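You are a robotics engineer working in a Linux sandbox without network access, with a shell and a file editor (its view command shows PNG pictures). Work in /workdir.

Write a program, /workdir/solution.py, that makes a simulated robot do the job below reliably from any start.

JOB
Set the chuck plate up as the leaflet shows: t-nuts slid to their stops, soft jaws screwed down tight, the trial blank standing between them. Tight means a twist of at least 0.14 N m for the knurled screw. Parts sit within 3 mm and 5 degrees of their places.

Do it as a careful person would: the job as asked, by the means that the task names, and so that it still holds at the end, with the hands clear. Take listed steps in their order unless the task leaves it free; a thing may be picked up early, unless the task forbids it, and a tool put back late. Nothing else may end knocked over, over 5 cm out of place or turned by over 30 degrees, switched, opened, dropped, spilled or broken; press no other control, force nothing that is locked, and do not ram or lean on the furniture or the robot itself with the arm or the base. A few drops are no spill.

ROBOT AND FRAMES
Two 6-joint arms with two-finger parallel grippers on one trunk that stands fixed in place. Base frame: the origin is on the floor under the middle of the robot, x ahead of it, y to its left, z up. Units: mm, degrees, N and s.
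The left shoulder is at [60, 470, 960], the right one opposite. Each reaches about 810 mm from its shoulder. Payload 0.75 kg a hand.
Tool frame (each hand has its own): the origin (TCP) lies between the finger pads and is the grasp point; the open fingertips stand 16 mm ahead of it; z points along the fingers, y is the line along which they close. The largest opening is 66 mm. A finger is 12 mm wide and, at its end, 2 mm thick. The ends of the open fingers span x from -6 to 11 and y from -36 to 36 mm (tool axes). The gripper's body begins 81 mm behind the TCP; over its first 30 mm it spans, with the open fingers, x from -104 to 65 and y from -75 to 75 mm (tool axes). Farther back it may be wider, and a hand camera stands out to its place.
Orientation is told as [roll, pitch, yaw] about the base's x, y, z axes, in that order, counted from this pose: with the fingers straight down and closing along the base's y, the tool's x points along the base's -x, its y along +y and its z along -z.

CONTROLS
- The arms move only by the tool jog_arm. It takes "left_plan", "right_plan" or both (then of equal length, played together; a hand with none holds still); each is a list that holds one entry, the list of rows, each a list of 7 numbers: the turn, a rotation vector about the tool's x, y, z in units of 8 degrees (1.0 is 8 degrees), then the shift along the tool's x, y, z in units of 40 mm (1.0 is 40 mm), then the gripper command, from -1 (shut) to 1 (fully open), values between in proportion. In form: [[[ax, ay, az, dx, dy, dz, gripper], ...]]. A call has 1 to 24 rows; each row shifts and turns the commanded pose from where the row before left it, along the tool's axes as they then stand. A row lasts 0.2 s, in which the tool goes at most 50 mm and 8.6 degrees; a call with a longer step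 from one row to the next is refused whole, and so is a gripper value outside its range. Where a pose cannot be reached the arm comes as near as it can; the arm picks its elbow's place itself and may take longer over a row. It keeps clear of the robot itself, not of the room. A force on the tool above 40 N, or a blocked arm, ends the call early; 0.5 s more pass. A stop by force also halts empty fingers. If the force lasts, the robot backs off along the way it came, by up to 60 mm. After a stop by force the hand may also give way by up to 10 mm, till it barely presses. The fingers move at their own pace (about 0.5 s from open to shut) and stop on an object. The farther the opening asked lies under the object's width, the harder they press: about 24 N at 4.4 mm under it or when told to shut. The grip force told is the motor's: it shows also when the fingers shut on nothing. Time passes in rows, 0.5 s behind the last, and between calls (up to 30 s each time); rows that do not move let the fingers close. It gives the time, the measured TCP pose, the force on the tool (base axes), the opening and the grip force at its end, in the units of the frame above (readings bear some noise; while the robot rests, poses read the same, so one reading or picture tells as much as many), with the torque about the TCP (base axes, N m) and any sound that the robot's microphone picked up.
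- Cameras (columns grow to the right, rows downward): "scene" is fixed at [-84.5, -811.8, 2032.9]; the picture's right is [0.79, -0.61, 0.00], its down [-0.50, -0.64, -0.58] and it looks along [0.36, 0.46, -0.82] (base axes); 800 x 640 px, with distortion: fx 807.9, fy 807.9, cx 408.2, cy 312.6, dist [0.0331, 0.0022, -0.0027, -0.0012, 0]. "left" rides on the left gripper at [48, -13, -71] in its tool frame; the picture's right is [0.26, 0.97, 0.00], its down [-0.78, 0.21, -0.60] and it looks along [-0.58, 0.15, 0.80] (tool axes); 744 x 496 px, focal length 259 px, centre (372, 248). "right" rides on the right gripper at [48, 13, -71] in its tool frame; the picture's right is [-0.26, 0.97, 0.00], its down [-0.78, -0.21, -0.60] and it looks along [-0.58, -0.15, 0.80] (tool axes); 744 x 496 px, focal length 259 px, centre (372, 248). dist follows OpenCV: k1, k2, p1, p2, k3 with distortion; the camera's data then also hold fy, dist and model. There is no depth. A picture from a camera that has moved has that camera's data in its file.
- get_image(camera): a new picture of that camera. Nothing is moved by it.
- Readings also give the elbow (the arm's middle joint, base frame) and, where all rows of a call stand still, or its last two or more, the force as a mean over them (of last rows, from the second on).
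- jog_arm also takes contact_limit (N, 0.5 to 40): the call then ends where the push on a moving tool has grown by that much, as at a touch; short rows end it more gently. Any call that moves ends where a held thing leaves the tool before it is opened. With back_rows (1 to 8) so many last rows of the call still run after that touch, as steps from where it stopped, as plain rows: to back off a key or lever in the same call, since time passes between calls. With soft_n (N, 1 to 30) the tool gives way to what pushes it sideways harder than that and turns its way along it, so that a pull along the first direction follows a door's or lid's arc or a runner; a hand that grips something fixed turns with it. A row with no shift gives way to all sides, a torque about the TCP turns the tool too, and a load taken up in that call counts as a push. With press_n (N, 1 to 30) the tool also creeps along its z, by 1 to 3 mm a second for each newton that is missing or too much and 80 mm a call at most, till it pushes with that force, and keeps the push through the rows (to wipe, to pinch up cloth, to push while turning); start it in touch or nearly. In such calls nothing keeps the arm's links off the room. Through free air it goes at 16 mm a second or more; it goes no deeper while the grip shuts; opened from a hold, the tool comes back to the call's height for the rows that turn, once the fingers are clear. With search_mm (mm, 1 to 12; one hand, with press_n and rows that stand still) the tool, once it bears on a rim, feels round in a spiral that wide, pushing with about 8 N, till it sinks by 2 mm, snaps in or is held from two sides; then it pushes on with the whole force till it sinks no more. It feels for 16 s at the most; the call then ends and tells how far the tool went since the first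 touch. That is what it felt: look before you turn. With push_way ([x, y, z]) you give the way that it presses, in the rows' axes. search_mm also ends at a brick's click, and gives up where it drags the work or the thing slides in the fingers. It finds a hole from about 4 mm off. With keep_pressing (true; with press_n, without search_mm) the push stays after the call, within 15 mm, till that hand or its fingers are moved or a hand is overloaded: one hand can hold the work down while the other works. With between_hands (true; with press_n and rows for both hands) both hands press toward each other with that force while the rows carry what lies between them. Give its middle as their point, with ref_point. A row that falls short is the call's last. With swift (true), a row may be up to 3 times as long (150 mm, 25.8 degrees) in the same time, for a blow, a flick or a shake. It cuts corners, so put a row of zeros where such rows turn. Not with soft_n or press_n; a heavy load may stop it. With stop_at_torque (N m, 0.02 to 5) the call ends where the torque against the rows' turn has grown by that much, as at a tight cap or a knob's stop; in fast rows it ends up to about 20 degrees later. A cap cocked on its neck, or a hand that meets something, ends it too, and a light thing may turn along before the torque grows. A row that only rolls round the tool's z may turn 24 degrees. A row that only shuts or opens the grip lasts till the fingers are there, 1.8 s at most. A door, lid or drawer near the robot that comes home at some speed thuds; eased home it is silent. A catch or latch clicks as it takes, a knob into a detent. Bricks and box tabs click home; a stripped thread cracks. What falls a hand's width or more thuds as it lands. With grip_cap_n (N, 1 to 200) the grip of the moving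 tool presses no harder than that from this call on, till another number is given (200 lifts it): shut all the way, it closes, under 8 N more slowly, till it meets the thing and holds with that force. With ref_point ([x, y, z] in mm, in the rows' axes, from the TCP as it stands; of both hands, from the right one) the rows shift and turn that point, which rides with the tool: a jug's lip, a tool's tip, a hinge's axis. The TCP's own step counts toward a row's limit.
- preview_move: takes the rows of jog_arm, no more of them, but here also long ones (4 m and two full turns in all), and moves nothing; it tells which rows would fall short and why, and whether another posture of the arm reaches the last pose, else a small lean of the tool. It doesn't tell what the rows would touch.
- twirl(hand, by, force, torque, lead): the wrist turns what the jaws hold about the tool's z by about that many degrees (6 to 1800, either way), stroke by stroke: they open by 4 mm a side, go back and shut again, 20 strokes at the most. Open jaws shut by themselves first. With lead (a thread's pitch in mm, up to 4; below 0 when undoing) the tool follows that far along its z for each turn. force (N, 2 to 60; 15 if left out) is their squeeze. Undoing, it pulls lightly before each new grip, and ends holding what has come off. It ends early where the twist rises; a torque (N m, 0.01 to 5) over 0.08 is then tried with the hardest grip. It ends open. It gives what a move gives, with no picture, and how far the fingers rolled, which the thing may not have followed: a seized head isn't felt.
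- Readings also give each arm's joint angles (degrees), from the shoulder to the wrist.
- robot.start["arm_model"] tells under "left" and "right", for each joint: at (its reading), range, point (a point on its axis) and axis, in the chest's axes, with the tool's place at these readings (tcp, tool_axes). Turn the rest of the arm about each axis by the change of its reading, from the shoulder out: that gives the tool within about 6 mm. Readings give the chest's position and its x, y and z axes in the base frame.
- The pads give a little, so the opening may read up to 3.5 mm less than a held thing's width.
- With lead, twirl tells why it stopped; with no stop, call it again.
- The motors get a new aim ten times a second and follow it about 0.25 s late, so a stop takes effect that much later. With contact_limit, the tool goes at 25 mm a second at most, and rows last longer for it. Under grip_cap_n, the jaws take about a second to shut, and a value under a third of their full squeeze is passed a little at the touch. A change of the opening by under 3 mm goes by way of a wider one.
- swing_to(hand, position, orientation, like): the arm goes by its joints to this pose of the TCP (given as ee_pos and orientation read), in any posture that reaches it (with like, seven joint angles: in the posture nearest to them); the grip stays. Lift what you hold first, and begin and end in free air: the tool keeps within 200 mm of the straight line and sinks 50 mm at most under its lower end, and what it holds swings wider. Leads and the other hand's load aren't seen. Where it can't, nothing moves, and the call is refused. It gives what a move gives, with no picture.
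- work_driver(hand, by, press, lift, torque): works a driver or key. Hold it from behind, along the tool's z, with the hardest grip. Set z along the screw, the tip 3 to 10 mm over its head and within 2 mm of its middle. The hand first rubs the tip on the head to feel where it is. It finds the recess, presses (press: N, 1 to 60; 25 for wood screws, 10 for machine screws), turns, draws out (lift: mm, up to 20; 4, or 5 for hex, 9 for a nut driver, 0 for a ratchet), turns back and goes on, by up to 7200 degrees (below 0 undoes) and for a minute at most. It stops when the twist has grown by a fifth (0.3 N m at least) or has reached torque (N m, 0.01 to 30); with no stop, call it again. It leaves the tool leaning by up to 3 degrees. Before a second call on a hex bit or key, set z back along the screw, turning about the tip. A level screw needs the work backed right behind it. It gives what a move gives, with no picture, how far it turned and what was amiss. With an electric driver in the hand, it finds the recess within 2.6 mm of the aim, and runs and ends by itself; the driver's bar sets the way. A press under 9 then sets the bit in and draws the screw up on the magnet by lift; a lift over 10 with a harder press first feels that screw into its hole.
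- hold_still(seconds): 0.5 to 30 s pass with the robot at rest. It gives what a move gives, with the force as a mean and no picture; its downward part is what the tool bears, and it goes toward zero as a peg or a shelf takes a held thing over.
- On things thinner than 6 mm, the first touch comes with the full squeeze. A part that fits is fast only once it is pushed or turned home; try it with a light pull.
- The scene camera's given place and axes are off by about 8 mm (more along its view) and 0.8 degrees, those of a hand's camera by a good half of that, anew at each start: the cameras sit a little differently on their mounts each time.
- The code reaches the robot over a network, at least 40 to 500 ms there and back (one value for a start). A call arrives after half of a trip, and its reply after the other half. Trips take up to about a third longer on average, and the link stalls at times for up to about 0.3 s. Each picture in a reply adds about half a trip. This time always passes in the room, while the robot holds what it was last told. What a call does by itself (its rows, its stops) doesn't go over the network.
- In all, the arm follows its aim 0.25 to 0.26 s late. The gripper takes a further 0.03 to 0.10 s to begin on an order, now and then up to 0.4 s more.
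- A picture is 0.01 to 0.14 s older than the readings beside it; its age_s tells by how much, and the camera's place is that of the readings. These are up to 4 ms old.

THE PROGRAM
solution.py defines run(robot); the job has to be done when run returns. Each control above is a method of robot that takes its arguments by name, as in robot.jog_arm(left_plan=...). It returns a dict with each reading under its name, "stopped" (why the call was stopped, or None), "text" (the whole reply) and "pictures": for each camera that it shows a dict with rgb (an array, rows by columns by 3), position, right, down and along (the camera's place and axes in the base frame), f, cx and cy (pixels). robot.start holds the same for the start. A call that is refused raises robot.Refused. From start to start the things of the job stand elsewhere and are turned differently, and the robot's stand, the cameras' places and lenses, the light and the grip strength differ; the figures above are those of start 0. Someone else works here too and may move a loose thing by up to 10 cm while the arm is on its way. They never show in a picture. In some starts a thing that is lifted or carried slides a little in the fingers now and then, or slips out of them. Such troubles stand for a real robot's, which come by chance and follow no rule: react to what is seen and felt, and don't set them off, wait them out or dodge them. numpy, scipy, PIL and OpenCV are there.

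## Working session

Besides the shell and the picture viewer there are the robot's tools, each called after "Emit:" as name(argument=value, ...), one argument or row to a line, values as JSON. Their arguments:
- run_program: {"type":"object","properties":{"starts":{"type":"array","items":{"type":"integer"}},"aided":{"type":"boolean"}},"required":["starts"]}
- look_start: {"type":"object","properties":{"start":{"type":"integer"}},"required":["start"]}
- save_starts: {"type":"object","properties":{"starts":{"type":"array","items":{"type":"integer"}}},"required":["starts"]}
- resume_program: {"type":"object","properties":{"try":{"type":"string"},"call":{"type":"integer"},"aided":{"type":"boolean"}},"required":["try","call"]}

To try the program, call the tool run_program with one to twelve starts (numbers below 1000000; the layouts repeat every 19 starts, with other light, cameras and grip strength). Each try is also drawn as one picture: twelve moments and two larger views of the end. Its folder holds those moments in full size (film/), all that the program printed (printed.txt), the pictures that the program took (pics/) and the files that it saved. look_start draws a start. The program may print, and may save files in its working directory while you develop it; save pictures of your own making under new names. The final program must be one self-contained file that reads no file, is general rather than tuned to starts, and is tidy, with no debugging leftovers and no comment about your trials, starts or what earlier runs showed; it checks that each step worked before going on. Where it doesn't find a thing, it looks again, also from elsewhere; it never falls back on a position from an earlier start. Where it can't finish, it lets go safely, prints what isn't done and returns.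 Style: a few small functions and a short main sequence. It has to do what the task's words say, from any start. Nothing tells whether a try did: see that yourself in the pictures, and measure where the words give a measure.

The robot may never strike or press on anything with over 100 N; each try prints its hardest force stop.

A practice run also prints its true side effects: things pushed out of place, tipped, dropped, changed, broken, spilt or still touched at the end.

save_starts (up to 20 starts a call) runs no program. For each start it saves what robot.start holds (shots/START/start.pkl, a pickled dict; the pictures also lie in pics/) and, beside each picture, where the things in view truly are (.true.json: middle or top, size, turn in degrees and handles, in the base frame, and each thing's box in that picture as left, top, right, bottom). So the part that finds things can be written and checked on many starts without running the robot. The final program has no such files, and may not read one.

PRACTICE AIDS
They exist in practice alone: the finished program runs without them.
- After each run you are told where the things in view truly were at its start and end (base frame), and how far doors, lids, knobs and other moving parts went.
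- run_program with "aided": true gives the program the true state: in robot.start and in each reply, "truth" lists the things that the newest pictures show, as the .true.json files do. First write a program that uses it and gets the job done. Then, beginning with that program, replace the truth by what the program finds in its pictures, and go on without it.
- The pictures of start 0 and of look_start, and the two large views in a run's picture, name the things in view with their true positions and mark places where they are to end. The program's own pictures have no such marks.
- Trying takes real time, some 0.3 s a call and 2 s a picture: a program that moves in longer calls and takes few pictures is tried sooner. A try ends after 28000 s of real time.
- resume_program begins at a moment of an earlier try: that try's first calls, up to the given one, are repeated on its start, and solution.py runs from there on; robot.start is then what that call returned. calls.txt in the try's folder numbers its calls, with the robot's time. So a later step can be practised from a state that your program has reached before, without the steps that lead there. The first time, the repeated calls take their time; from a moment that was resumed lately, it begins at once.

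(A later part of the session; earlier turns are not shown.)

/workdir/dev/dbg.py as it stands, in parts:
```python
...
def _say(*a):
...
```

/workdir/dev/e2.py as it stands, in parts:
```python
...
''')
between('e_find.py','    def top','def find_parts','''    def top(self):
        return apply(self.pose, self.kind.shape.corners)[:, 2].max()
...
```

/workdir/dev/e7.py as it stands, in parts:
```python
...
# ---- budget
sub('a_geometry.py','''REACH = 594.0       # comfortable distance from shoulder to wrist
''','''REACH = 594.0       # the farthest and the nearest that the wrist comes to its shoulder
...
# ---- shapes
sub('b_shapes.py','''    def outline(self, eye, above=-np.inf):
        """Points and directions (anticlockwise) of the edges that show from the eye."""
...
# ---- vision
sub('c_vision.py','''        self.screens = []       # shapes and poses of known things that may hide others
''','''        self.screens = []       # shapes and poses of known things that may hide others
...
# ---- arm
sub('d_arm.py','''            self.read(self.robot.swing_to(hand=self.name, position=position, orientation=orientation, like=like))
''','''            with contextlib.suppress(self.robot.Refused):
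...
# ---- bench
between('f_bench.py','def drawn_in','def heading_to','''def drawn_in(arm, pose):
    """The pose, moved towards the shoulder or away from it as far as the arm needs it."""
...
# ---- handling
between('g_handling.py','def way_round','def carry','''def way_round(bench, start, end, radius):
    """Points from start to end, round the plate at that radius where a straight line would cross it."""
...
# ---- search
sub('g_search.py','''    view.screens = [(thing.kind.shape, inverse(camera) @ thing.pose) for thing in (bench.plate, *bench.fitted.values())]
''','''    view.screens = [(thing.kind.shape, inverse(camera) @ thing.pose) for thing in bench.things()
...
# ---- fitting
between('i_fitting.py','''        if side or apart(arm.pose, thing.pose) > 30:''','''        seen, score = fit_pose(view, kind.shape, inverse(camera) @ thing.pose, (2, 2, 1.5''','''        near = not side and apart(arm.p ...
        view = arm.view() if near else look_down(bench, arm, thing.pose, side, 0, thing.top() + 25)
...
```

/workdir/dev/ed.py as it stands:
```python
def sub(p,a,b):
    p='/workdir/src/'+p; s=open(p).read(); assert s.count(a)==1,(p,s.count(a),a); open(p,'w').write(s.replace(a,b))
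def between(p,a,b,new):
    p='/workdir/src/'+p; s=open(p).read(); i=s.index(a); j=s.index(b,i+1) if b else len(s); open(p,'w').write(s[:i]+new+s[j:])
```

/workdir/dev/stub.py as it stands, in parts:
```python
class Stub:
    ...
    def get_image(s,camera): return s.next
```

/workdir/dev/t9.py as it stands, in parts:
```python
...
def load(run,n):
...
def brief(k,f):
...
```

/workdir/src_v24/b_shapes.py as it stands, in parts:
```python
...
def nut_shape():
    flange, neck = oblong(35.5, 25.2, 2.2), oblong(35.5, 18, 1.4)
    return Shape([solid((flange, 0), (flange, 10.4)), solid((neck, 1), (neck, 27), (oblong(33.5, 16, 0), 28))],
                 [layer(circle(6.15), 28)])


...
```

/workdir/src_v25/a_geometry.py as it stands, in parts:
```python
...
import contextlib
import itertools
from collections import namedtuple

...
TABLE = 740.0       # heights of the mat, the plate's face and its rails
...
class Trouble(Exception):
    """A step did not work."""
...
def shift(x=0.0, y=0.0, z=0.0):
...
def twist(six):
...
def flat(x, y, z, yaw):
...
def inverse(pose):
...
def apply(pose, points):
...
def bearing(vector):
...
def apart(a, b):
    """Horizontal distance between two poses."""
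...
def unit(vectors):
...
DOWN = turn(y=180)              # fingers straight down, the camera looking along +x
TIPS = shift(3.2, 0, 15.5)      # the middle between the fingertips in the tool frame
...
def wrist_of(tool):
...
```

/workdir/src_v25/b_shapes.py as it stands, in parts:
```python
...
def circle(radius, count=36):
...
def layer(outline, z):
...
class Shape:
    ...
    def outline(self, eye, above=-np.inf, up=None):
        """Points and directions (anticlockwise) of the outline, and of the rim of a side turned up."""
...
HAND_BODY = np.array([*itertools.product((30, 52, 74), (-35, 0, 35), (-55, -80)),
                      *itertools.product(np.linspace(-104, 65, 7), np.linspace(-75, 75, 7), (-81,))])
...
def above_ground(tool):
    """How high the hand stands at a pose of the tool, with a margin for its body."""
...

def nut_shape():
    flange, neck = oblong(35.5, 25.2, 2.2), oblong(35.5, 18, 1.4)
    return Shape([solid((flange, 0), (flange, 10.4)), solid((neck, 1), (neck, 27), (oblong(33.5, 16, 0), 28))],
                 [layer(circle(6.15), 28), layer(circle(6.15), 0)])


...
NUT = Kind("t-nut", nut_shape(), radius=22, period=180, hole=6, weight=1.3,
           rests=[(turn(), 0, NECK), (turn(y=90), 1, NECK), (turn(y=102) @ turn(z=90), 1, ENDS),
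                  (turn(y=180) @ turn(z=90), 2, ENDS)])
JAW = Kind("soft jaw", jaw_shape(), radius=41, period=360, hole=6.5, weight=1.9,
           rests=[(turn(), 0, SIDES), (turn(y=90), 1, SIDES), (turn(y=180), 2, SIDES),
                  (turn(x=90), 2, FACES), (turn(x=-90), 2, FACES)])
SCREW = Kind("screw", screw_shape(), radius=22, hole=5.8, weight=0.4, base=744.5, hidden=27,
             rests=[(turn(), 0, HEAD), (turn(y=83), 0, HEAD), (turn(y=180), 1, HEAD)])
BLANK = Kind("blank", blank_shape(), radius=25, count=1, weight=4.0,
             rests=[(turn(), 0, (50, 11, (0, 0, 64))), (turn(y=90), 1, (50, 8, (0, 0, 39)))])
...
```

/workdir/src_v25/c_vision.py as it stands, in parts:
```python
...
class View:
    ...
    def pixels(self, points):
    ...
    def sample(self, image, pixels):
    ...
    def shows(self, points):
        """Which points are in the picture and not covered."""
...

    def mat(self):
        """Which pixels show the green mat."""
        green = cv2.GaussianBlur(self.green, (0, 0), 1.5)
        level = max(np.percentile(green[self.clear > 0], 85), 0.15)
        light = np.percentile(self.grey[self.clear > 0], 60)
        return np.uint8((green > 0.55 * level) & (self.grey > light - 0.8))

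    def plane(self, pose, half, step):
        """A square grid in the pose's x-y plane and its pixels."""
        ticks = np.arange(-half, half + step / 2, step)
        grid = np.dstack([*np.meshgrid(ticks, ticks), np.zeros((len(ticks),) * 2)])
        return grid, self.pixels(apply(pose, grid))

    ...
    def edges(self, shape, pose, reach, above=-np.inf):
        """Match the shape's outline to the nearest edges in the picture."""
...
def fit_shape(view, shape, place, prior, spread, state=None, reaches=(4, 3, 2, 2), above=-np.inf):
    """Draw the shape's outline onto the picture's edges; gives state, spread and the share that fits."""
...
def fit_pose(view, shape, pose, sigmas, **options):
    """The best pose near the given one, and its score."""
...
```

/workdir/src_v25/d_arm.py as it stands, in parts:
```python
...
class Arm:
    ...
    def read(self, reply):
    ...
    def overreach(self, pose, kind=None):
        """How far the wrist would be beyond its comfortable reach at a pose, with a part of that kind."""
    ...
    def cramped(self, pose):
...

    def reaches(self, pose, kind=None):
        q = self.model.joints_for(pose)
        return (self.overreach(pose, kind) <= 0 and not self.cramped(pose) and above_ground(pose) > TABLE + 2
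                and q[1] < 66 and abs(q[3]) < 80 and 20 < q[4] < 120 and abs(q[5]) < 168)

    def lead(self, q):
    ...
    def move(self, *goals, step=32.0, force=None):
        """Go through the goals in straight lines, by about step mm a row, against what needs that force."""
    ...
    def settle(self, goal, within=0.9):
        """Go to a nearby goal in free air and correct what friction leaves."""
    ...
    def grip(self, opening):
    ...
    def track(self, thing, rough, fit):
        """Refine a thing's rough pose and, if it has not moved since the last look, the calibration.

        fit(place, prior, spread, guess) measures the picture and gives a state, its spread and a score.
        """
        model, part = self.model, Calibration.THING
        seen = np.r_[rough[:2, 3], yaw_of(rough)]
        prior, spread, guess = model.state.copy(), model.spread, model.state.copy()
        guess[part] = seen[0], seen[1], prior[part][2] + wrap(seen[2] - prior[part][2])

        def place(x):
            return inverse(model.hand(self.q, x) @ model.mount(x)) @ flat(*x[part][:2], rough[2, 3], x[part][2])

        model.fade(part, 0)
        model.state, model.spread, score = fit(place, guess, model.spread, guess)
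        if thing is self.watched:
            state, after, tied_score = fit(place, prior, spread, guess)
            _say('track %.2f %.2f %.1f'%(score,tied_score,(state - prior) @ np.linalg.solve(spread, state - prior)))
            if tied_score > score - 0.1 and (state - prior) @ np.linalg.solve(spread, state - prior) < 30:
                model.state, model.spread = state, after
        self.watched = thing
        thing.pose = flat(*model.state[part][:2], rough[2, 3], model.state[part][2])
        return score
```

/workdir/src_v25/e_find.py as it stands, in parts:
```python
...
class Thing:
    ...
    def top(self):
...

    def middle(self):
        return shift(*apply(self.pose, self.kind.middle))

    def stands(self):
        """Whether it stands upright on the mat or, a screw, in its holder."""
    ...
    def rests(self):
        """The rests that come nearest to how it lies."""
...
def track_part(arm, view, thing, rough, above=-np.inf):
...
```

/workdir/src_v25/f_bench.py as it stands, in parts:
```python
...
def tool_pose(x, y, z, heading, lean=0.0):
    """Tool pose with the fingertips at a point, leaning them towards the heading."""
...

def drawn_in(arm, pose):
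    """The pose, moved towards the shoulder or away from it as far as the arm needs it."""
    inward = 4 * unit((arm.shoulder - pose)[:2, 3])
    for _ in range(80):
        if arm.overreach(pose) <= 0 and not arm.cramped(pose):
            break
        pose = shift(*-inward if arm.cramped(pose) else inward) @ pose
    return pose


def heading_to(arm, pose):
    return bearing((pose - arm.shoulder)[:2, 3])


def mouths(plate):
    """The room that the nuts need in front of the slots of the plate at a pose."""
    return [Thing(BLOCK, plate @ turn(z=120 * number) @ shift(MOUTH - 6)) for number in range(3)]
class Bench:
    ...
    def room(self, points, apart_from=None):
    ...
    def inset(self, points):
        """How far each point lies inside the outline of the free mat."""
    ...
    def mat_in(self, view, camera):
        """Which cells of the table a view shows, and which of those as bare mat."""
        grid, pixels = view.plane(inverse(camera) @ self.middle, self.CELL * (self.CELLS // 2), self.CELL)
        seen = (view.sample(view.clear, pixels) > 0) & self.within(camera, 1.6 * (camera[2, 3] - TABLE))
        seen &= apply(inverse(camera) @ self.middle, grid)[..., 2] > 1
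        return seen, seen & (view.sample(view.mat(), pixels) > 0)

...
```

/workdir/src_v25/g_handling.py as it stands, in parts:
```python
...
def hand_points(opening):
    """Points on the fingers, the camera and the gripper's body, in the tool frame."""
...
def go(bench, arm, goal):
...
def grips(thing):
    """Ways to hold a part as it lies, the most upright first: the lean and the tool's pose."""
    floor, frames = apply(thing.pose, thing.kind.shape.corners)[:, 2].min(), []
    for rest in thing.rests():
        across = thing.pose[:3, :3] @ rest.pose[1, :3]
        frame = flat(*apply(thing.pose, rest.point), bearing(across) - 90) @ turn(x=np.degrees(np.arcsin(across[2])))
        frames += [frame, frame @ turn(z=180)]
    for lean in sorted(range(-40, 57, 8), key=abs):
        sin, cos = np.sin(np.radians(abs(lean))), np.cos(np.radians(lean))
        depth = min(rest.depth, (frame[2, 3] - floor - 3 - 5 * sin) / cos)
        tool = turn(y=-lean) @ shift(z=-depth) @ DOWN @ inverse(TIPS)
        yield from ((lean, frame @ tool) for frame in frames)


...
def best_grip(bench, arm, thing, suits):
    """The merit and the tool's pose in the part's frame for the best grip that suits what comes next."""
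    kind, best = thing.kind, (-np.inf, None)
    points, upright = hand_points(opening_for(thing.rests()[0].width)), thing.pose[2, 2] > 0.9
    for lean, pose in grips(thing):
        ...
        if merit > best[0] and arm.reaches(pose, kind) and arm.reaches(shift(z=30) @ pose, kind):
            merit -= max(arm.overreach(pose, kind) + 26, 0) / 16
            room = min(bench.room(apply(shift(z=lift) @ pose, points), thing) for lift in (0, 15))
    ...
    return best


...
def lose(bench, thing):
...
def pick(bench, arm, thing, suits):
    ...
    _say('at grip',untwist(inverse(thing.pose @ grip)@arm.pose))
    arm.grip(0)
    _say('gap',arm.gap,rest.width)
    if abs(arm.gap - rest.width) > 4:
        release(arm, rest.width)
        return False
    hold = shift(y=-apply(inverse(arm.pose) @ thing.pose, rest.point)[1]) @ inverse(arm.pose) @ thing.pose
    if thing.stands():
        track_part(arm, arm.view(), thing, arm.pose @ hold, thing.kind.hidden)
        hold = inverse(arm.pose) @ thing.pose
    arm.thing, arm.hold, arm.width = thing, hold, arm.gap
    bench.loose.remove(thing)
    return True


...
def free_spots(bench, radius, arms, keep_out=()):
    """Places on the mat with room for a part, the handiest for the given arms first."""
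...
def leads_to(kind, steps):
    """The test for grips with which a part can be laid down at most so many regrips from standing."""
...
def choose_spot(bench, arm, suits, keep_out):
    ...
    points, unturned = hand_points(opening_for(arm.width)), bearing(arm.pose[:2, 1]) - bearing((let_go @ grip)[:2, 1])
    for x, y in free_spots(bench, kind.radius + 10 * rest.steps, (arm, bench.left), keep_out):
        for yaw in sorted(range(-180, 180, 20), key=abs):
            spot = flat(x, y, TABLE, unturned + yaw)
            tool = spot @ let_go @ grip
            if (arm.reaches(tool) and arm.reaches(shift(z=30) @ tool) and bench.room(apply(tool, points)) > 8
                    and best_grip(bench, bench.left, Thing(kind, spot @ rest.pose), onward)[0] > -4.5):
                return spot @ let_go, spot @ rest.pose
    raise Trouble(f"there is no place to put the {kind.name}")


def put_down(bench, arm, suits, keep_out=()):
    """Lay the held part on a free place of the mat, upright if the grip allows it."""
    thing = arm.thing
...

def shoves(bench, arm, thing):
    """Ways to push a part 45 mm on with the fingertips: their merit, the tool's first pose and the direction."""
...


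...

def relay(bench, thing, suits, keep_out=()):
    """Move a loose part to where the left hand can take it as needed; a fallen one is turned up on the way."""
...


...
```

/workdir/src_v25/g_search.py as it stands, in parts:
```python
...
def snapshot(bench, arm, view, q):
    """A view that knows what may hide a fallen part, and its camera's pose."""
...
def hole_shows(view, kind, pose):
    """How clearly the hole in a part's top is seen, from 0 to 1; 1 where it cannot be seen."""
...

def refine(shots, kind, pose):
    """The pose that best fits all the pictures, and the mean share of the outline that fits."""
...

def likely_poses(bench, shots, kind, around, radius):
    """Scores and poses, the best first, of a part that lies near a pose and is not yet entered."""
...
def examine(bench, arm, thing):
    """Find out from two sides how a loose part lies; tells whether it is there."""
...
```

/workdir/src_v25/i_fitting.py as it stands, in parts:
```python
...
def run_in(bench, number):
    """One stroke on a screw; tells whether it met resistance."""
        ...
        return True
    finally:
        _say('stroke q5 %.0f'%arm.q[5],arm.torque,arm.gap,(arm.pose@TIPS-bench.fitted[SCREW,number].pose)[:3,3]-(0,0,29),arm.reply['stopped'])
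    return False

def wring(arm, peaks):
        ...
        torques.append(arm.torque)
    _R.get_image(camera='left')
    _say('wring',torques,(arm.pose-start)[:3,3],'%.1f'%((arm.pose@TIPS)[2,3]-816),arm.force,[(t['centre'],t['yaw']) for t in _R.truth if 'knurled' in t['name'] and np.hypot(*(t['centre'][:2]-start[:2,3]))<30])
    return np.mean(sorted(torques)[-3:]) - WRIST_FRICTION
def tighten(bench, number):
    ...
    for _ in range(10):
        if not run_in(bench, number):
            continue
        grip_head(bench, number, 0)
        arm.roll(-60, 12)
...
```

```bash
cd /workdir/dev; cat > e1.py <<'E'
from ed import *
sub('b_shapes.py',"[layer(circle(6.15), 28), layer(circle(6.15), 0)])","[layer(circle(6.15), 28)])")
sub('d_arm.py',"np.linalg.solve(spread, state - prior) < 30:","np.linalg.solve(spread, state - prior) < 12:")
sub('g_handling.py',"""    if thing.stands():
        track_part(arm, arm.view(), thing, arm.pose @ hold, thing.kind.hidden)
""","""    bench.left.watched = bench.right.watched = None
    if thing.stands():
        track_part(arm, arm.view(), thing, arm.pose @ hold, thing.kind.hidden)
""")
sub('g_handling.py',"""    arm.thing, arm.hold, arm.width = thing, hold, arm.gap
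""","""    arm.thing, arm.hold, arm.width, arm.watched = thing, hold, arm.gap, None
""")
sub('g_handling.py',"""    arm.grip(0)
    _say('gap',arm.gap,rest.width)
""","""    arm.grip(0)
    bench.left.watched = bench.right.watched = None
    _say('gap',arm.gap,rest.width)
""")
sub('g_handling.py',"""    bench.left.watched = bench.right.watched = None
    if thing.stands():""","""    if thing.stands():""")
between('g_search.py','def refine(','def likely_poses','''def tone_fits(view, kind, pose):
    """Whether the picture is as dark as the part, or as bright, where the part would be."""
    inside = apply(pose, (kind.shape.corners + kind.middle) / 2)
    inside = inside[view.shows(inside)]
    if not len(inside):
        return True
    tone = np.median(view.sample(view.grey, view.pixels(inside)[None])) - view.mat_tone
    return tone < -0.1 if kind in (NUT, SCREW) else tone > -0.55


def refine(shots, kind, pose):
    """The pose that best fits all the pictures, and how well; the plain mat gives fewer false fits than the plate."""
    middle, on_mat = Thing(kind, pose).middle(), Thing(kind, pose).bottom() < TABLE + 2
    state, spread = np.zeros(6), np.diag((4, 4, 1.5, 3, 3, 8) if on_mat else (4, 4, 5, 10, 10, 8)) ** 2.0

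    def placed(x):
        return middle @ twist(x) @ inverse(middle) @ pose
    for view, camera in shots:
        state, spread, score = fit_shape(view, kind.shape, lambda x: inverse(camera) @ placed(x), state, spread,
                                         reaches=(7, 5, 3, 2, 2))
        if score < 0.5 - 0.1 * on_mat or not tone_fits(view, kind, inverse(camera) @ placed(state)):
            return pose, 0.0
    pose, scores, shares = placed(state), [], []
    for view, camera in shots:
        seen, score = fit_pose(view, kind.shape, inverse(camera) @ pose, (1.5, 1.5, 1.5, 0.7, 0.7, 0.7),
                               reaches=(5, 3, 2, 2))
        scores.append(score * (0.7 + 0.3 * hole_shows(view, kind, seen)))
        shares.append(view.shows(apply(seen, view.outline(kind.shape, seen)[0])).mean())
    if on_mat or Thing(kind, pose).bottom() < TABLE:
        pose = shift(z=TABLE - Thing(kind, pose).bottom()) @ pose
    return pose, np.mean(scores) * min(1, 0.55 + max(shares)) + 0.1 * on_mat


''')
sub('e_find.py',"""    def middle(self):""","""    def bottom(self):
        return apply(self.pose, self.kind.shape.corners)[:, 2].min()

    def middle(self):""")
sub('g_handling.py',"floor, frames = apply(thing.pose, thing.kind.shape.corners)[:, 2].min(), []","floor, frames = thing.bottom(), []")
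between('c_vision.py','    def mat(self):','    def plane(','''    @functools.cached_property
    def mat(self):
        """Which pixels show the green mat."""
        green = cv2.GaussianBlur(self.green, (0, 0), 1.5)
        level = max(np.percentile(green[self.clear > 0], 85), 0.15)
        light = np.percentile(self.grey[self.clear > 0], 60)
        return np.uint8((green > 0.55 * level) & (self.grey > light - 0.8))

    @functools.cached_property
    def mat_tone(self):
        return np.median(self.grey[self.mat > 0] if self.mat.any() else self.grey)

''')
sub('a_geometry.py',"import itertools\n","import functools\nimport itertools\n")
sub('f_bench.py',"view.mat()","view.mat")
sub('g_search.py',"view.mat()","view.mat")
E
python3 e1.py; grep -n "mat()" ../src/*.py; cat > t12.py <<'E'
from t9 import *
def h(run,n,kind,at,calls,pairs=(),near=None):
    b,view=load(run,n); b.loose=[t for t in b.loose if near is None or apart(t.middle(),near)>20]
    for c in calls:
        t=time.time(); print(run,c,brief(kind,likely_poses(b,[snapshot(b,*view(c))],kind,at,150)),'%.1fs'%(time.time()-t))
    for pair in pairs:
        t=time.time(); f=likely_poses(b,[snapshot(b,*view(i)) for i in pair],kind,near,27); print(run,pair,brief(kind,f),'%.1fs'%(time.time()-t))
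        if f:
            th=Thing(kind,f[0][1]); b.loose.append(th); st=th.rests()[0].steps
            print('  steps',st,[[round(best_grip(b,a,th,leads_to(kind,s))[0],1) for a in (b.left,b.right)] for s in (max(st-1,0),2)],len(list(shoves(b,b.left,th)))); b.loose.remove(th)
    return b
which=int(sys.argv[1])
if which==0: h('025_start13',98,NUT,shift(407,213,796),(98,108,116),[(114,116)],shift(380,275,754))
if which==1: h('025_start13',268,SCREW,shift(353,352,800),(268,),[(270,272)],shift(421,319,760))
if which==2: h('025_start6',399,BLANK,shift(327,-28,787),(399,),[(401,403)],shift(316,-79,764))
if which==3: h('025_start12',255,JAW,shift(410,510,787),(257,),[(253,255),(259,261)],shift(423,506,774))
if which==4: h('025_start12',358,SCREW,shift(369,345,787),(358,),[(360,362)],shift(399,227,748))
if which==5: h('025_start11',221,JAW,shift(445,187,787),(221,),[(223,225),(239,241),(251,253)][:1],shift(556,185,757))
if which==6: h('025_start12',109,NUT,shift(366,196,787),(109,),[(111,113)],shift(366,196,779))
if which==7: h('024_start16',349,JAW,shift(286,-3,787),(349,),[(351,353)],shift(309,41,756))
E
nproc; time (for i in 0 1 2 3 4 5 6 7; do (OMP_NUM_THREADS=1 timeout 200 python3 t12.py $i > /tmp/o$i 2>&1 &) ; done; sleep 5; while pgrep -f t12.py >/dev/null; do sleep 2; done); cat /tmp/o[0-7]
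```

```text
2
025_start13 98 [('0.93', [378.0, 276.0, 754.0], [0.0, 0.0, -1.0]), ('0.82', [482.0, 89.0, 780.0], [-0.1, 0.9, -0.4]), ('0.59', [381.0, 279.0, 752.0], [0.0, 1.0, -0.2])] 49.8s
025_start13 108 [('0.86', [378.0, 276.0, 755.0], [-0.0, 0.0, -1.0]), ('0.57', [381.0, 279.0, 752.0], [0.0, 1.0, -0.3]), ('0.56', [401.0, 183.0, 802.0], [-0.0, 0.0, -1.0])] 46.5s
025_start13 116 [('1.05', [379.0, 276.0, 754.0], [0.0, 0.0, -1.0]), ('0.56', [423.0, 125.0, 795.0], [0.0, 0.1, 1.0])] 23.1s
025_start13 (114, 116) [('0.94', [379.0, 277.0, 754.0], [-0.0, 0.0, -1.0])] 7.1s
  steps 2 [[np.float64(-0.4), -inf], [np.float64(-0.4), -inf]] 29
025_start13 268 [('0.94', [421.0, 319.0, 761.0], [-0.0, 0.0, -1.0]), ('0.78', [430.0, 316.0, 749.0], [-1.0, 0.0, 0.2]), ('0.63', [382.0, 287.0, 748.0], [-1.0, -0.0, 0.1]), ('0.60', [464.0, 218.0, 748.0], [-1.0, 0.0, 0.1])] 30.2s
025_start13 (270, 272) [('0.91', [423.0, 319.0, 761.0], [0.0, 0.0, -1.0])] 17.6s
  steps 1 [[np.float64(-2.2), -inf], [np.float64(-0.1), -inf]] 2
025_start6 399 [('0.91', [316.0, -80.0, 765.0], [-1.0, 0.0, 0.0]), ('0.57', [321.0, -57.0, 766.0], [-1.0, -0.0, 0.0]), ('0.56', [297.0, 44.0, 813.0], [-1.0, -0.0, 0.1])] 46.9s
025_start6 (401, 403) [('0.74', [316.0, -78.0, 765.0], [-1.0, 0.0, 0.0])] 30.0s
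  steps 1 [[-inf, -inf], [np.float64(-1.1), np.float64(-0.2)]] 6
025_start12 257 [('0.81', [423.0, 507.0, 775.0], [-1.0, -0.0, -0.0]), ('0.61', [354.0, 571.0, 757.0], [-0.0, -1.0, -0.0]), ('0.59', [358.0, 571.0, 757.0], [0.0, 1.0, -0.0]), ('0.58', [399.0, 571.0, 757.0], [0.0, 1.0, -0.0])] 72.7s
025_start12 (253, 255) [('0.69', [423.0, 506.0, 775.0], [-1.0, 0.0, -0.0])] 33.9s
  steps 1 [[np.float64(-1.2), -inf], [np.float64(-0.2), -inf]] 28
025_start12 (259, 261) [('0.71', [423.0, 506.0, 774.0], [-1.0, 0.0, -0.0])] 15.4s
  steps 1 [[np.float64(-1.2), -inf], [np.float64(-0.2), -inf]] 28
025_start12 358 [('0.87', [399.0, 228.0, 749.0], [-1.0, -0.0, 0.2]), ('0.71', [514.0, 408.0, 749.0], [-1.0, 0.0, 0.1]), ('0.60', [384.0, 234.0, 761.0], [0.0, 0.0, -1.0]), ('0.59', [420.0, 218.0, 749.0], [-1.0, 0.0, 0.1])] 31.1s
025_start12 (360, 362) [('0.83', [400.0, 229.0, 749.0], [-1.0, -0.0, 0.1]), ('0.59', [413.0, 209.0, 770.0], [-1.0, -0.0, 0.2])] 32.9s
  steps 0 [[-inf, -inf], [-inf, -inf]] 0
025_start11 221 [('0.87', [555.0, 184.0, 757.0], [0.0, 0.0, -1.0]), ('0.68', [555.0, 184.0, 757.0], [-0.0, -0.0, 1.0]), ('0.65', [554.0, 184.0, 758.0], [-0.0, 1.0, 0.0]), ('0.55', [555.0, 181.0, 759.0], [-0.0, -1.0, 0.0])] 83.0s
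025_start11 (223, 225) [('0.98', [556.0, 185.0, 757.0], [0.0, -0.0, -1.0]), ('0.88', [556.0, 185.0, 757.0], [0.0, 0.0, 1.0]), ('0.71', [555.0, 185.0, 758.0], [0.0, 1.0, -0.0]), ('0.65', [555.0, 185.0, 758.0], [-0.0, -1.0, -0.0])] 34.4s
  steps 2 [[-inf, -inf], [np.float64(-0.4), -inf]] 4
025_start12 109 [('0.80', [366.0, 197.0, 779.0], [0.0, 0.0, 1.0]), ('0.68', [375.0, 197.0, 779.0], [0.1, 1.0, -0.2]), ('0.64', [407.0, 180.0, 779.0], [0.0, 0.5, 0.9]), ('0.62', [365.0, 195.0, 775.0], [0.1, -0.1, -1.0])] 53.8s
025_start12 (111, 113) [('0.84', [366.0, 197.0, 779.0], [0.0, -0.0, 1.0]), ('0.59', [367.0, 198.0, 780.0], [0.1, 0.0, -1.0])] 26.7s
  steps 0 [[np.float64(-3.0), -inf], [np.float64(-3.0), -inf]] 10
024_start16 349 [('0.98', [309.0, 41.0, 758.0], [-0.0, 1.0, 0.0]), ('0.94', [309.0, 41.0, 758.0], [-0.0, -1.0, -0.0]), ('0.73', [310.0, 41.0, 757.0], [0.0, 0.0, -1.0]), ('0.67', [301.0, 47.0, 775.0], [-1.0, -0.0, -0.0])] 80.7s
024_start16 (351, 353) [('0.86', [309.0, 41.0, 759.0], [-0.1, 1.0, -0.0]), ('0.83', [310.0, 42.0, 759.0], [-0.0, -1.0, -0.0]), ('0.72', [309.0, 41.0, 758.0], [-0.0, 0.0, -1.0]), ('0.60', [309.0, 41.0, 757.0], [0.0, -0.0, 1.0])] 38.8s
  steps 2 [[-inf, -inf], [np.float64(-6.6), np.float64(-8.3)]] 5
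real	2m14.965s
user	0m0.607s
sys	0m0.759s
```

```bash
cd /workdir/dev; grep -h "body\|out of reach" ../runs/02[345]_start*/notes.txt | cut -c1-330 | head; grep -l "body" ../runs/02[345]_start*/notes.txt; cat > t13.py <<'E'
from lib import *
for run in ('025_start6','024_start6','025_start11','025_start12','024_start16'):
    st,L=pickle.load(open(f'/workdir/runs/{run}/log.pkl','rb')); n=0
    for i,(k,kw,rep) in enumerate(L):
        if k!='get_image' and ('body' in rep['text'] or 'out of reach' in rep['text']):
            h='left' if 'left_plan' in kw or kw.get('hand')=='left' else 'right'
            t=shift(*rep[h+'_ee_pos']); t[:3,:3]=Rotation.from_euler('xyz',rep[h+'_orientation'],degrees=True).as_matrix(); t=t@DOWN
            print(run,i+1,h,t[:3,3],'wrist',wrist_of(t),'x',t[:3,0],'bodymin',apply(t,HAND_BODY)[apply(t,HAND_BODY)[:,0].argmin()],rep[h+'_elbow'],[l[:200] for l in rep['text'].split('\n') if 'body' in l or 'out of reach' in l]); n+=1
            if n>3: break
# the nearest that hands have been to the body without complaint
import glob
for run in sorted(glob.glob('/workdir/runs/02[45]_start*')):
    st,L=pickle.load(open(run+'/log.pkl','rb')); P=[]
    for i,(k,kw,rep) in enumerate(L):
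        if k!='get_image' and 'out of reach' not in rep['text']:
            for h in 'left','right':
                t=shift(*rep[h+'_ee_pos']); t[:3,:3]=Rotation.from_euler('xyz',rep[h+'_orientation'],degrees=True).as_matrix(); t=t@DOWN
                if abs(t[1,3])<250:
                    B=np.vstack([apply(t,HAND_BODY),wrist_of(t)]); P.append(np.r_[B[B[:,0].argmin()],t[:3,3],wrist_of(t)])
    P=np.array(P); print(run[-11:],P[P[:,0].argmin()].round())
E
python3 t13.py; python3 -c "
import pickle;d=pickle.load(open('/workdir/shots/0/start.pkl','rb'));print(d.keys()); print(d['text'][:1500])"
```

```text
[5770 17328s] TROUBLE the right arm: stopped in row 24 (right hand): the force on the tool passed its limit at 47 N (the readings are from after the stop) (hand on the robot's body); the commanded pose is now the measured one
[473 1033s] TROUBLE the left arm: left hand out of reach, approached as far as the arm can
[484 1048s] TROUBLE the left arm: left hand out of reach, approached as far as the arm can
[495 1063s] TROUBLE the left arm: left hand out of reach, approached as far as the arm can
[506 1078s] TROUBLE the left arm: left hand out of reach, approached as far as the arm can
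[517 1094s] TROUBLE the left arm: left hand out of reach, approached as far as the arm can
[528 1109s] TROUBLE the left arm: left hand out of reach, approached as far as the arm can
[539 1124s] TROUBLE the left arm: left hand out of reach, approached as far as the arm can
[550 1139s] TROUBLE the left arm: left hand out of reach, approached as far as the arm can
[561 1154s] TROUBLE the left arm: left hand out of reach, approached as far as the arm can
../runs/024_start6/notes.txt
024_start6 145 left [220.  304.5 785.7] wrist [212.37 311.21 985.14] x [-0.45  0.89 -0.05] bodymin [120.86 331.81 862.1 ] [120.2, 407.7, 1253.9] ["left hand out of reach, approached as far as the arm can: row 14 (row 14: the arm would meet the robot's body; short by 4.0 mm and 0.0 degrees)"]
024_start6 153 left [235.8 503.3 827.5] wrist [ 227.3   506.43 1026.99] x [-0.04  1.   -0.02] bodymin [154.76 566.31 904.14] [50.0, 468.0, 1265.9] ["left hand out of reach, approached as far as the arm can: row 5 (row 5: the arm would meet the robot's body; short by 45.0 mm and 5.0 degrees)"]
024_start6 5380 right [ 537.  -101.9  867.7] wrist [ 548.46 -127.56 1065.41] x [-1.    0.05  0.06] bodymin [ 464.31 -139.76  922.55] [304.9, -298.0, 1024.0] ['right hand out of reach, approached as far as the arm can: row 1 (row 1: the arm is stretched; short by 7.0 mm and 2.0 degrees)']
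024_start6 5382 right [ 537.4 -102.1  867.2] wrist [ 548.58 -127.5  1064.96] x [-0.99  0.14  0.07] bodymin [ 462.34 -133.47  922.95] [306.0, -297.9, 1016.8] ['right hand out of reach, approached as far as the arm can: row 1 (row 1: joint 2 at its end (1 is at the shoulder); short by 3.0 mm and 3.0 degrees)']
025_start11 473 left [236.4  16.2 769.8] wrist [208.49  42.35 965.8 ] x [-0.42  0.89 -0.18] bodymin [130.42  51.48 832.53] [135.0, 254.9, 1164.2] ["left hand out of reach, approached as far as the arm can: row 2 (row 2: the arm would meet the robot's body; short by 6.0 mm and 0.0 degrees)"]
025_start11 484 left [238.7  12.4 771.1] wrist [210.61  39.   967.02] x [-0.41  0.89 -0.18] bodymin [132.94  48.8  833.56] [136.1, 254.2, 1163.1] ["left hand out of reach, approached as far as the arm can: row 3 (row 3: the arm would meet the robot's body; short by 8.0 mm and 0.0 degrees)"]
025_start11 495 left [238.2  13.7 769.6] wrist [210.32  39.32 965.68] x [-0.41  0.89 -0.18] bodymin [132.6   50.1  832.32] [136.0, 253.1, 1162.1] ["left hand out of reach, approached as far as the arm can: row 3 (row 3: the arm would meet the robot's body; short by 6.0 mm and 0.0 degrees)"]
025_start11 506 left [238.2  13.2 770.7] wrist [209.99  39.39 966.65] x [-0.41  0.89 -0.18] bodymin [132.44  49.61 833.15] [135.1, 254.0, 1163.0] ["left hand out of reach, approached as far as the arm can: row 3 (row 3: the arm would meet the robot's body; short by 7.0 mm and 0.0 degrees)"]
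/024_start1 [ 160.  111. 1021.  241.  146.  948.  224.  146. 1146.]
024_start10 [ 144.   57. 1022.  240.   17.  947.  223.    7. 1146.]
024_start11 [ 159.  110. 1019.  240.  145.  946.  222.  145. 1145.]
024_start14 [ 160.  110. 1019.  241.  145.  946.  224.  146. 1145.]
024_start16 [ 159.  -29. 1017.  240.  -64.  944.  222.  -64. 1143.]
/024_start6 [-192. -344. 1365. -137. -235. 1404.  -61. -419. 1398.]
025_start11 [  95.  -69.  976.  185.  -13.  903.  171.  -21. 1102.]
025_start12 [ 160.  -30. 1018.  241.  -64.  944.  224.  -65. 1143.]
025_start13 [ 160.  110. 1018.  241.  144.  946.  223.  145. 1144.]
/025_start6 [ 155. -205. 1036.  240. -242.  948.  244. -265. 1146.]
dict_keys(['stopped', 'text', 'time', 'left_ee_pos', 'left_orientation', 'left_wrist_force', 'left_torque', 'left_finger_gap', 'left_grasp_force', 'left_joint angles', 'left_elbow', 'right_ee_pos', 'right_orientation', 'right_wrist_force', 'right_torque', 'right_finger_gap', 'right_grasp_force', 'right_joint angles', 'right_elbow', 'chest position', 'chest axes', 'pictures', 'arm_model'])
time: 0.0
left_ee_pos: [377.1, 179.3, 993.9]
left_orientation: [0.5, 0.5, -0.2]
left_wrist_force: [-0.4, 0.4, 0.2]
left_torque: [-0.01, -0.01, 0.0]
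left_finger_gap: 66.0
left_grasp_force: 0.0
left_joint angles: [42.5, 15.1, 0.0, 82.7, 0.0, 83.0, 42.3]
left_elbow: [160.0, 377.9, 1234.0]
right_ee_pos: [319.7, -723.3, 1060.6]
right_orientation: [1.2, 1.1, -0.1]
right_wrist_force: [0.2, -0.3, -0.1]
right_torque: [0.01, -0.02, 0.01]
right_finger_gap: 66.0
right_grasp_force: 0.1
right_joint angles: [-44.3, 1.8, 0.0, 87.8, 0.0, 92.1, -44.2]
right_elbow: [109.0, -517.9, 1258.1]
chest position: [-0.0, -0.1, 959.9]
chest axes: [[1.0, 0.0, 0.0], [0.0, 1.0, 0.0], [0.0, 0.0, 1.0]]
```

View /workdir/start0/pics/000_scene.png

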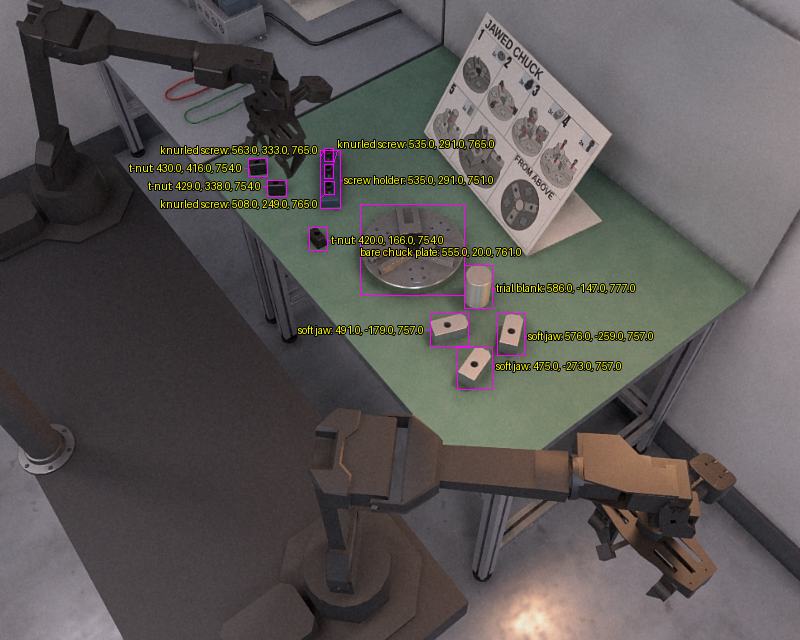

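```bash
cd /workdir/dev; cat > e2.py <<'E'
from ed import *
sub('b_shapes.py',"""def nut_shape():""",'''def near_stand(tool):
    """Whether the hand comes close to the robot's own stand at a pose of the tool."""
    return (apply(tool, HAND_BODY)[:, ::2] < (152, 900)).all(1).any()


def nut_shape():''')
sub('d_arm.py',"""        return (self.overreach(pose, kind) <= 0 and not self.cramped(pose) and above_ground(pose) > TABLE + 2
                and q[1] < 66 and abs(q[3]) < 80 and 20 < q[4] < 120 and abs(q[5]) < 168)
""","""        return q[1] < 66 and abs(q[3]) < 80 and 20 < q[4] < 120 and abs(q[5]) < 168
""")
sub('d_arm.py',"""    def reaches(self, pose, kind=None):
""","""    def reaches(self, pose, kind=None):
        if above_ground(pose) < TABLE + 2 or near_stand(pose) or self.cramped(pose) or self.overreach(pose, kind) > 0:
            return False
""")
between('f_bench.py','def drawn_in','def heading_to','''def drawn_in(arm, pose):
    """The pose, moved towards the shoulder or away from the robot as far as the arm needs it."""
    inward = 4 * unit((arm.shoulder - pose)[:2, 3])
    for _ in range(80):
        if near_stand(pose):
            pose = shift(4) @ pose
        elif arm.cramped(pose):
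            pose = shift(*-inward) @ pose
        elif arm.overreach(pose) > 0:
            pose = shift(*inward) @ pose
        else:
            break
    return pose


''')
between('g_handling.py','def shoves(','def relay(','''def shove_ways(bench, thing):
    """The directions in which a part can be pushed 45 mm on, first those that leave it where it can be gripped."""
    points, options = apply(thing.pose, thing.kind.shape.edges[::3, 0]) + (0, 0, 3), []
    tight, pose = min(bench.room(points, thing), 3), thing.pose
    for way in layer(circle(1, 18), 0):
        rooms = [bench.room(points + way * step, thing) for step in (10, 25, 45)]
        thing.pose = shift(*45 * way) @ pose
        if min(rooms) > tight - 4 and bench.inset(thing.middle()[:2, 3]) > 35:
            merit = max(best_grip(bench, arm, thing, leads_to(thing.kind, 2))[0] for arm in (bench.left, bench.right))
            options.append((rooms[-1] + 3 * max(merit, -10) - apart(thing.pose, bench.left.shoulder) / 10, way))
        thing.pose = pose
    return [way for _, way in sorted(options, key=lambda option: -option[0])]


def shove_start(bench, arm, thing, way):
    """The tool's pose from which the fingertips can push a part along a direction, if there is one."""
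    points, middle = apply(thing.pose, thing.kind.shape.edges[::3, 0]), thing.middle()[:3, 3]
    rear, fingers = middle + way * ((points - middle) @ way).min(), hand_points(10)
    for aside, (angle, lean, gap) in itertools.product((0, 5, -5), ((0, 12, 15), (90, 24, 20), (-90, 24, 20))):
        behind = rear - gap * way + aside * np.cross(way, (0, 0, 1))
        for flip in 0, 1:
            start = tool_pose(*behind[:2], thing.bottom() + 6, bearing(way) + angle + 180 * flip, lean * (1 - 2 * flip))
            poses = [shift(z=45) @ start] + [shift(*way * step) @ start for step in (0, 20, 40, 55)]
            if all(map(arm.reaches, poses)) and min(bench.room(apply(pose, fingers), thing) for pose in poses) > 1:
                return start
    return None


def shove(bench, thing):
    """Push a part that leaves the fingers no room out into the open."""
    for way, arm in itertools.product(shove_ways(bench, thing), (bench.left, bench.right)):
        start = shove_start(bench, arm, thing, way)
        if start is not None:
            break
    else:
        lose(bench, thing)
        raise Trouble(f"the {thing.kind.name} lies where the fingers cannot get at it")
    _say('SHOVE',thing.middle()[:3,3],way)
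    arm.grip(10)
    go(bench, arm, drawn_in(arm, shift(z=thing.top() + 10 - (start @ TIPS)[2, 3]) @ start))
    arm.settle(start, 2)
    thing.pose = shift(*45 * way) @ thing.pose
    arm.move(shift(*55 * way) @ start, step=5)
    arm.move(shift(*45 * way) @ start, drawn_in(arm, shift(*45 * way + (0, 0, 45)) @ start), step=10)
    arm.grip(66)
    if not examine(bench, arm, thing):
        lose(bench, thing)


''')
between('g_handling.py','    for x, y in free_spots(bench, kind.radius + 10','    raise Trouble(f"there is no place','''    for x, y in free_spots(bench, kind.radius + 10 * rest.steps, (arm, bench.left), keep_out):
        best = -5.0, None
        for yaw in sorted(range(-180, 180, 20), key=abs):
            spot, effort = flat(x, y, TABLE, unturned + yaw), abs(yaw) / 120
            tool = spot @ let_go @ grip
            if (-effort > best[0] and arm.reaches(tool) and arm.reaches(shift(z=30) @ tool)
                    and bench.room(apply(tool, points)) > 8):
                merit = best_grip(bench, bench.left, Thing(kind, spot @ rest.pose), onward)[0] - effort
                best = max(best, (merit, spot), key=lambda each: each[0])
        if best[1] is not None:
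            return best[1] @ let_go, best[1] @ rest.pose
''')
sub('g_handling.py',"merit -= max(arm.overreach(pose, kind) + 26, 0) / 16","merit -= max(arm.overreach(pose, kind) + 22, 0) / 10")
E
python3 e2.py; cat > t14.py <<'E'
from t9 import *
def h(run,n,kind,pair,near):
    b,view=load(run,n); b.loose=[t for t in b.loose if near is None or apart(t.middle(),near)>20]
    f=likely_poses(b,[snapshot(b,*view(i)) for i in pair],kind,near,27)
    th=Thing(kind,f[0][1]); b.loose.append(th); t=time.time(); print(run,th.middle()[:3,3],th.pose[:3,2],b.plate.pose[:2,3])
    ways=shove_ways(b,th); print(time.time()-t)
    for w in ways[:8]:
        s=[shove_start(b,a,th,w) for a in (b.left,b.right)]; print(w,[None if x is None else x[:3,2].round(1) for x in s])
    print(time.time()-t)
    return b
h('025_start12',358,SCREW,(360,362),shift(399,227,748))
h('024_start16',349,JAW,(351,353),shift(309,41,756))
E
time python3 t14.py
```

```text
025_start12 [400.38 228.95 748.58] [-0.92  0.39  0.09] [415.08 109.33]
1.296339511871338
[-0.77  0.64  0.  ] [None, None]
[-0.5   0.87  0.  ] [None, None]
[-0.94  0.34  0.  ] [array([-0.1, -0.4, -0.9]), None]
[-0.17  0.98  0.  ] [None, None]
[-1.  0.  0.] [array([-0. , -0.4, -0.9]), None]
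[0.17 0.98 0.  ] [None, None]
[0.94 0.34 0.  ] [None, None]
[0.77 0.64 0.  ] [None, None]
4.574181318283081
024_start16 [309.39  40.79 759.  ] [ 0.55  0.84 -0.01] [428.99 103.32]
1.7908680438995361
[-1.  0.  0.] [None, None]
[-0.94  0.34  0.  ] [None, None]
[-0.94 -0.34  0.  ] [None, None]
[-0.77 -0.64  0.  ] [None, None]
[-0.5  -0.87  0.  ] [None, None]
[-0.17 -0.98  0.  ] [array([ 0.4, -0.1, -0.9]), None]
[ 0.17 -0.98  0.  ] [array([ 0. , -0.2, -1. ]), array([ 0.4,  0.1, -0.9])]
[-0.77  0.64  0.  ] [array([-0.2,  0.1, -1. ]), array([-0.2,  0.1, -1. ])]
4.693887233734131
real	0m29.846s
user	0m27.788s
sys	0m0.605s
```

```bash
cd /workdir/dev; cat > e3.py <<'E'
from ed import *
sub('i_fitting.py',"""    finally:
        _say('stroke q5 %.0f'%arm.q[5],arm.torque,arm.gap,(arm.pose@TIPS-bench.fitted[SCREW,number].pose)[:3,3]-(0,0,29),arm.reply['stopped'])
""","")
sub('i_fitting.py',"""        if not run_in(bench, number):
            continue
""","""        resists = run_in(bench, number)
        _say('stroke q5 %.0f'%arm.q[5],arm.torque,arm.gap,(arm.pose@TIPS-bench.fitted[SCREW,number].pose)[:3,3]-(0,0,29),arm.reply['stopped'])
        if not resists:
            continue
""")
sub('i_fitting.py',"    _R.get_image(camera='left')\n","")
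E
python3 e3.py; cat > fin.sh <<'E'
#!/bin/bash
cd /workdir; cat src/*.py | grep -v '_say(' | python3 -c "import sys; sys.stdout.write(sys.stdin.read().rstrip()+'\n')" > ${1:-solution.py}; python3 -m py_compile ${1:-solution.py}
E
chmod +x fin.sh; ./fin.sh /tmp/final.py; wc /tmp/final.py; grep -n '_R\b' /tmp/final.py; awk 'length>120 {print FILENAME":"FNR": "length": "$0}' /tmp/final.py; python3 -m pyflakes /tmp/final.py 2>&1 | head; python3 -m pycodestyle --max-line-length=120 /tmp/final.py 2>&1 | head -3; python3 -c "
import numpy as np; print(np.__version__, np.unique(np.zeros((0,3)),axis=0,return_inverse=True))"
```

```text
 2024 11757 94371 /tmp/final.py
/tmp/final.py:993: 121:         pose = flat(0, 0, 0, heading) @ shift(-(height - FACE) * np.tan(np.radians(lean + 12))) @ turn(z=-heading) @ pose
/tmp/final.py:1072: 122:     way = way_round(bench, *way, PLATE_RADIUS + kind.radius + 20) if apart(arm.pose, goal) > 150 else np.linspace(*way, 6)
/tmp/final.py:1217: 125:     cost = (away - 530).clip(0) + 3 * (radius + 30 - room).clip(0) + np.linalg.norm(spots - arms[0].pose[:2, 3], axis=1) / 10
/tmp/final.py:1400: 121:         return seats + [shift(z=THREAD) @ pose for pose in seats] + [shift(z=4.5) @ block.pose for block in bench.blocks]
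/tmp/final.py:1413: 122:             scores = view.outline_scores(maps, kind.shape, eye @ shift(*middle) @ pose, (points - middle) @ eye[:3, :3].T)
/tmp/final.py:1416: 122:     return [pose for _, pose in found[:40]] + [pose for pose in sunken_poses(bench, kind) if apart(pose, around) < radius]
/tmp/final.py:1421: 121:     inside, around = (apply(pose, layer(circle(radius, 12), kind.height)) for radius in (kind.hole / 2, kind.hole + 1.8))
/tmp/final.py:1603: 127:     return max((plate @ turn(z=120 * number) @ shift(SEAT) for number in range(3)), key=lambda seat: apart(seat, arm.shoulder))
/tmp/final.py:1625: 121:             if abs(way @ (after @ turn(z=120 * number))[:3, 0]) > 0.64 or inside < 70 or in_the_way(bench.blocks, after):
/tmp/final.py:1629: 128:                 yield 1 + len(poses) / 30 + abs(aside) / 30 + (lean / 22) ** 3 + max(100 - inside, 0) / 30, number, aside, poses
/tmp/final.py:1696: 122:             measure_plate(bench, arm, tool_pose(*bench.plate.pose[:2, 3], 830, heading_to(arm, bench.plate.pose), 10), 35)
/tmp/final.py:1817: 124:     return thing.kind is NUT and pose[2, 2] > 0.97 and any(0 < x < MOUTH - 3 and abs(y) < 5 and z < 5 for x, y, z in places)
/tmp/final.py:1875: 125:         seen, score = fit_pose(view, kind.shape, inverse(camera) @ thing.pose, (2, 2, 1.5, 1, 1, 2), reaches=(7, 4, 3, 2, 2))
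/tmp/final.py:1891: 121:         return flat(*screw[:2, 3], RAIL + JAW.height + height + TIPS[2, 3], yaw_of(arm.pose @ DOWN)) @ DOWN @ shift(-1.2)
python3.13: No module named pyflakes
python3.13: No module named pycodestyle
2.3.5 (array([], shape=(0, 3), dtype=float64), array([], dtype=int64))
```

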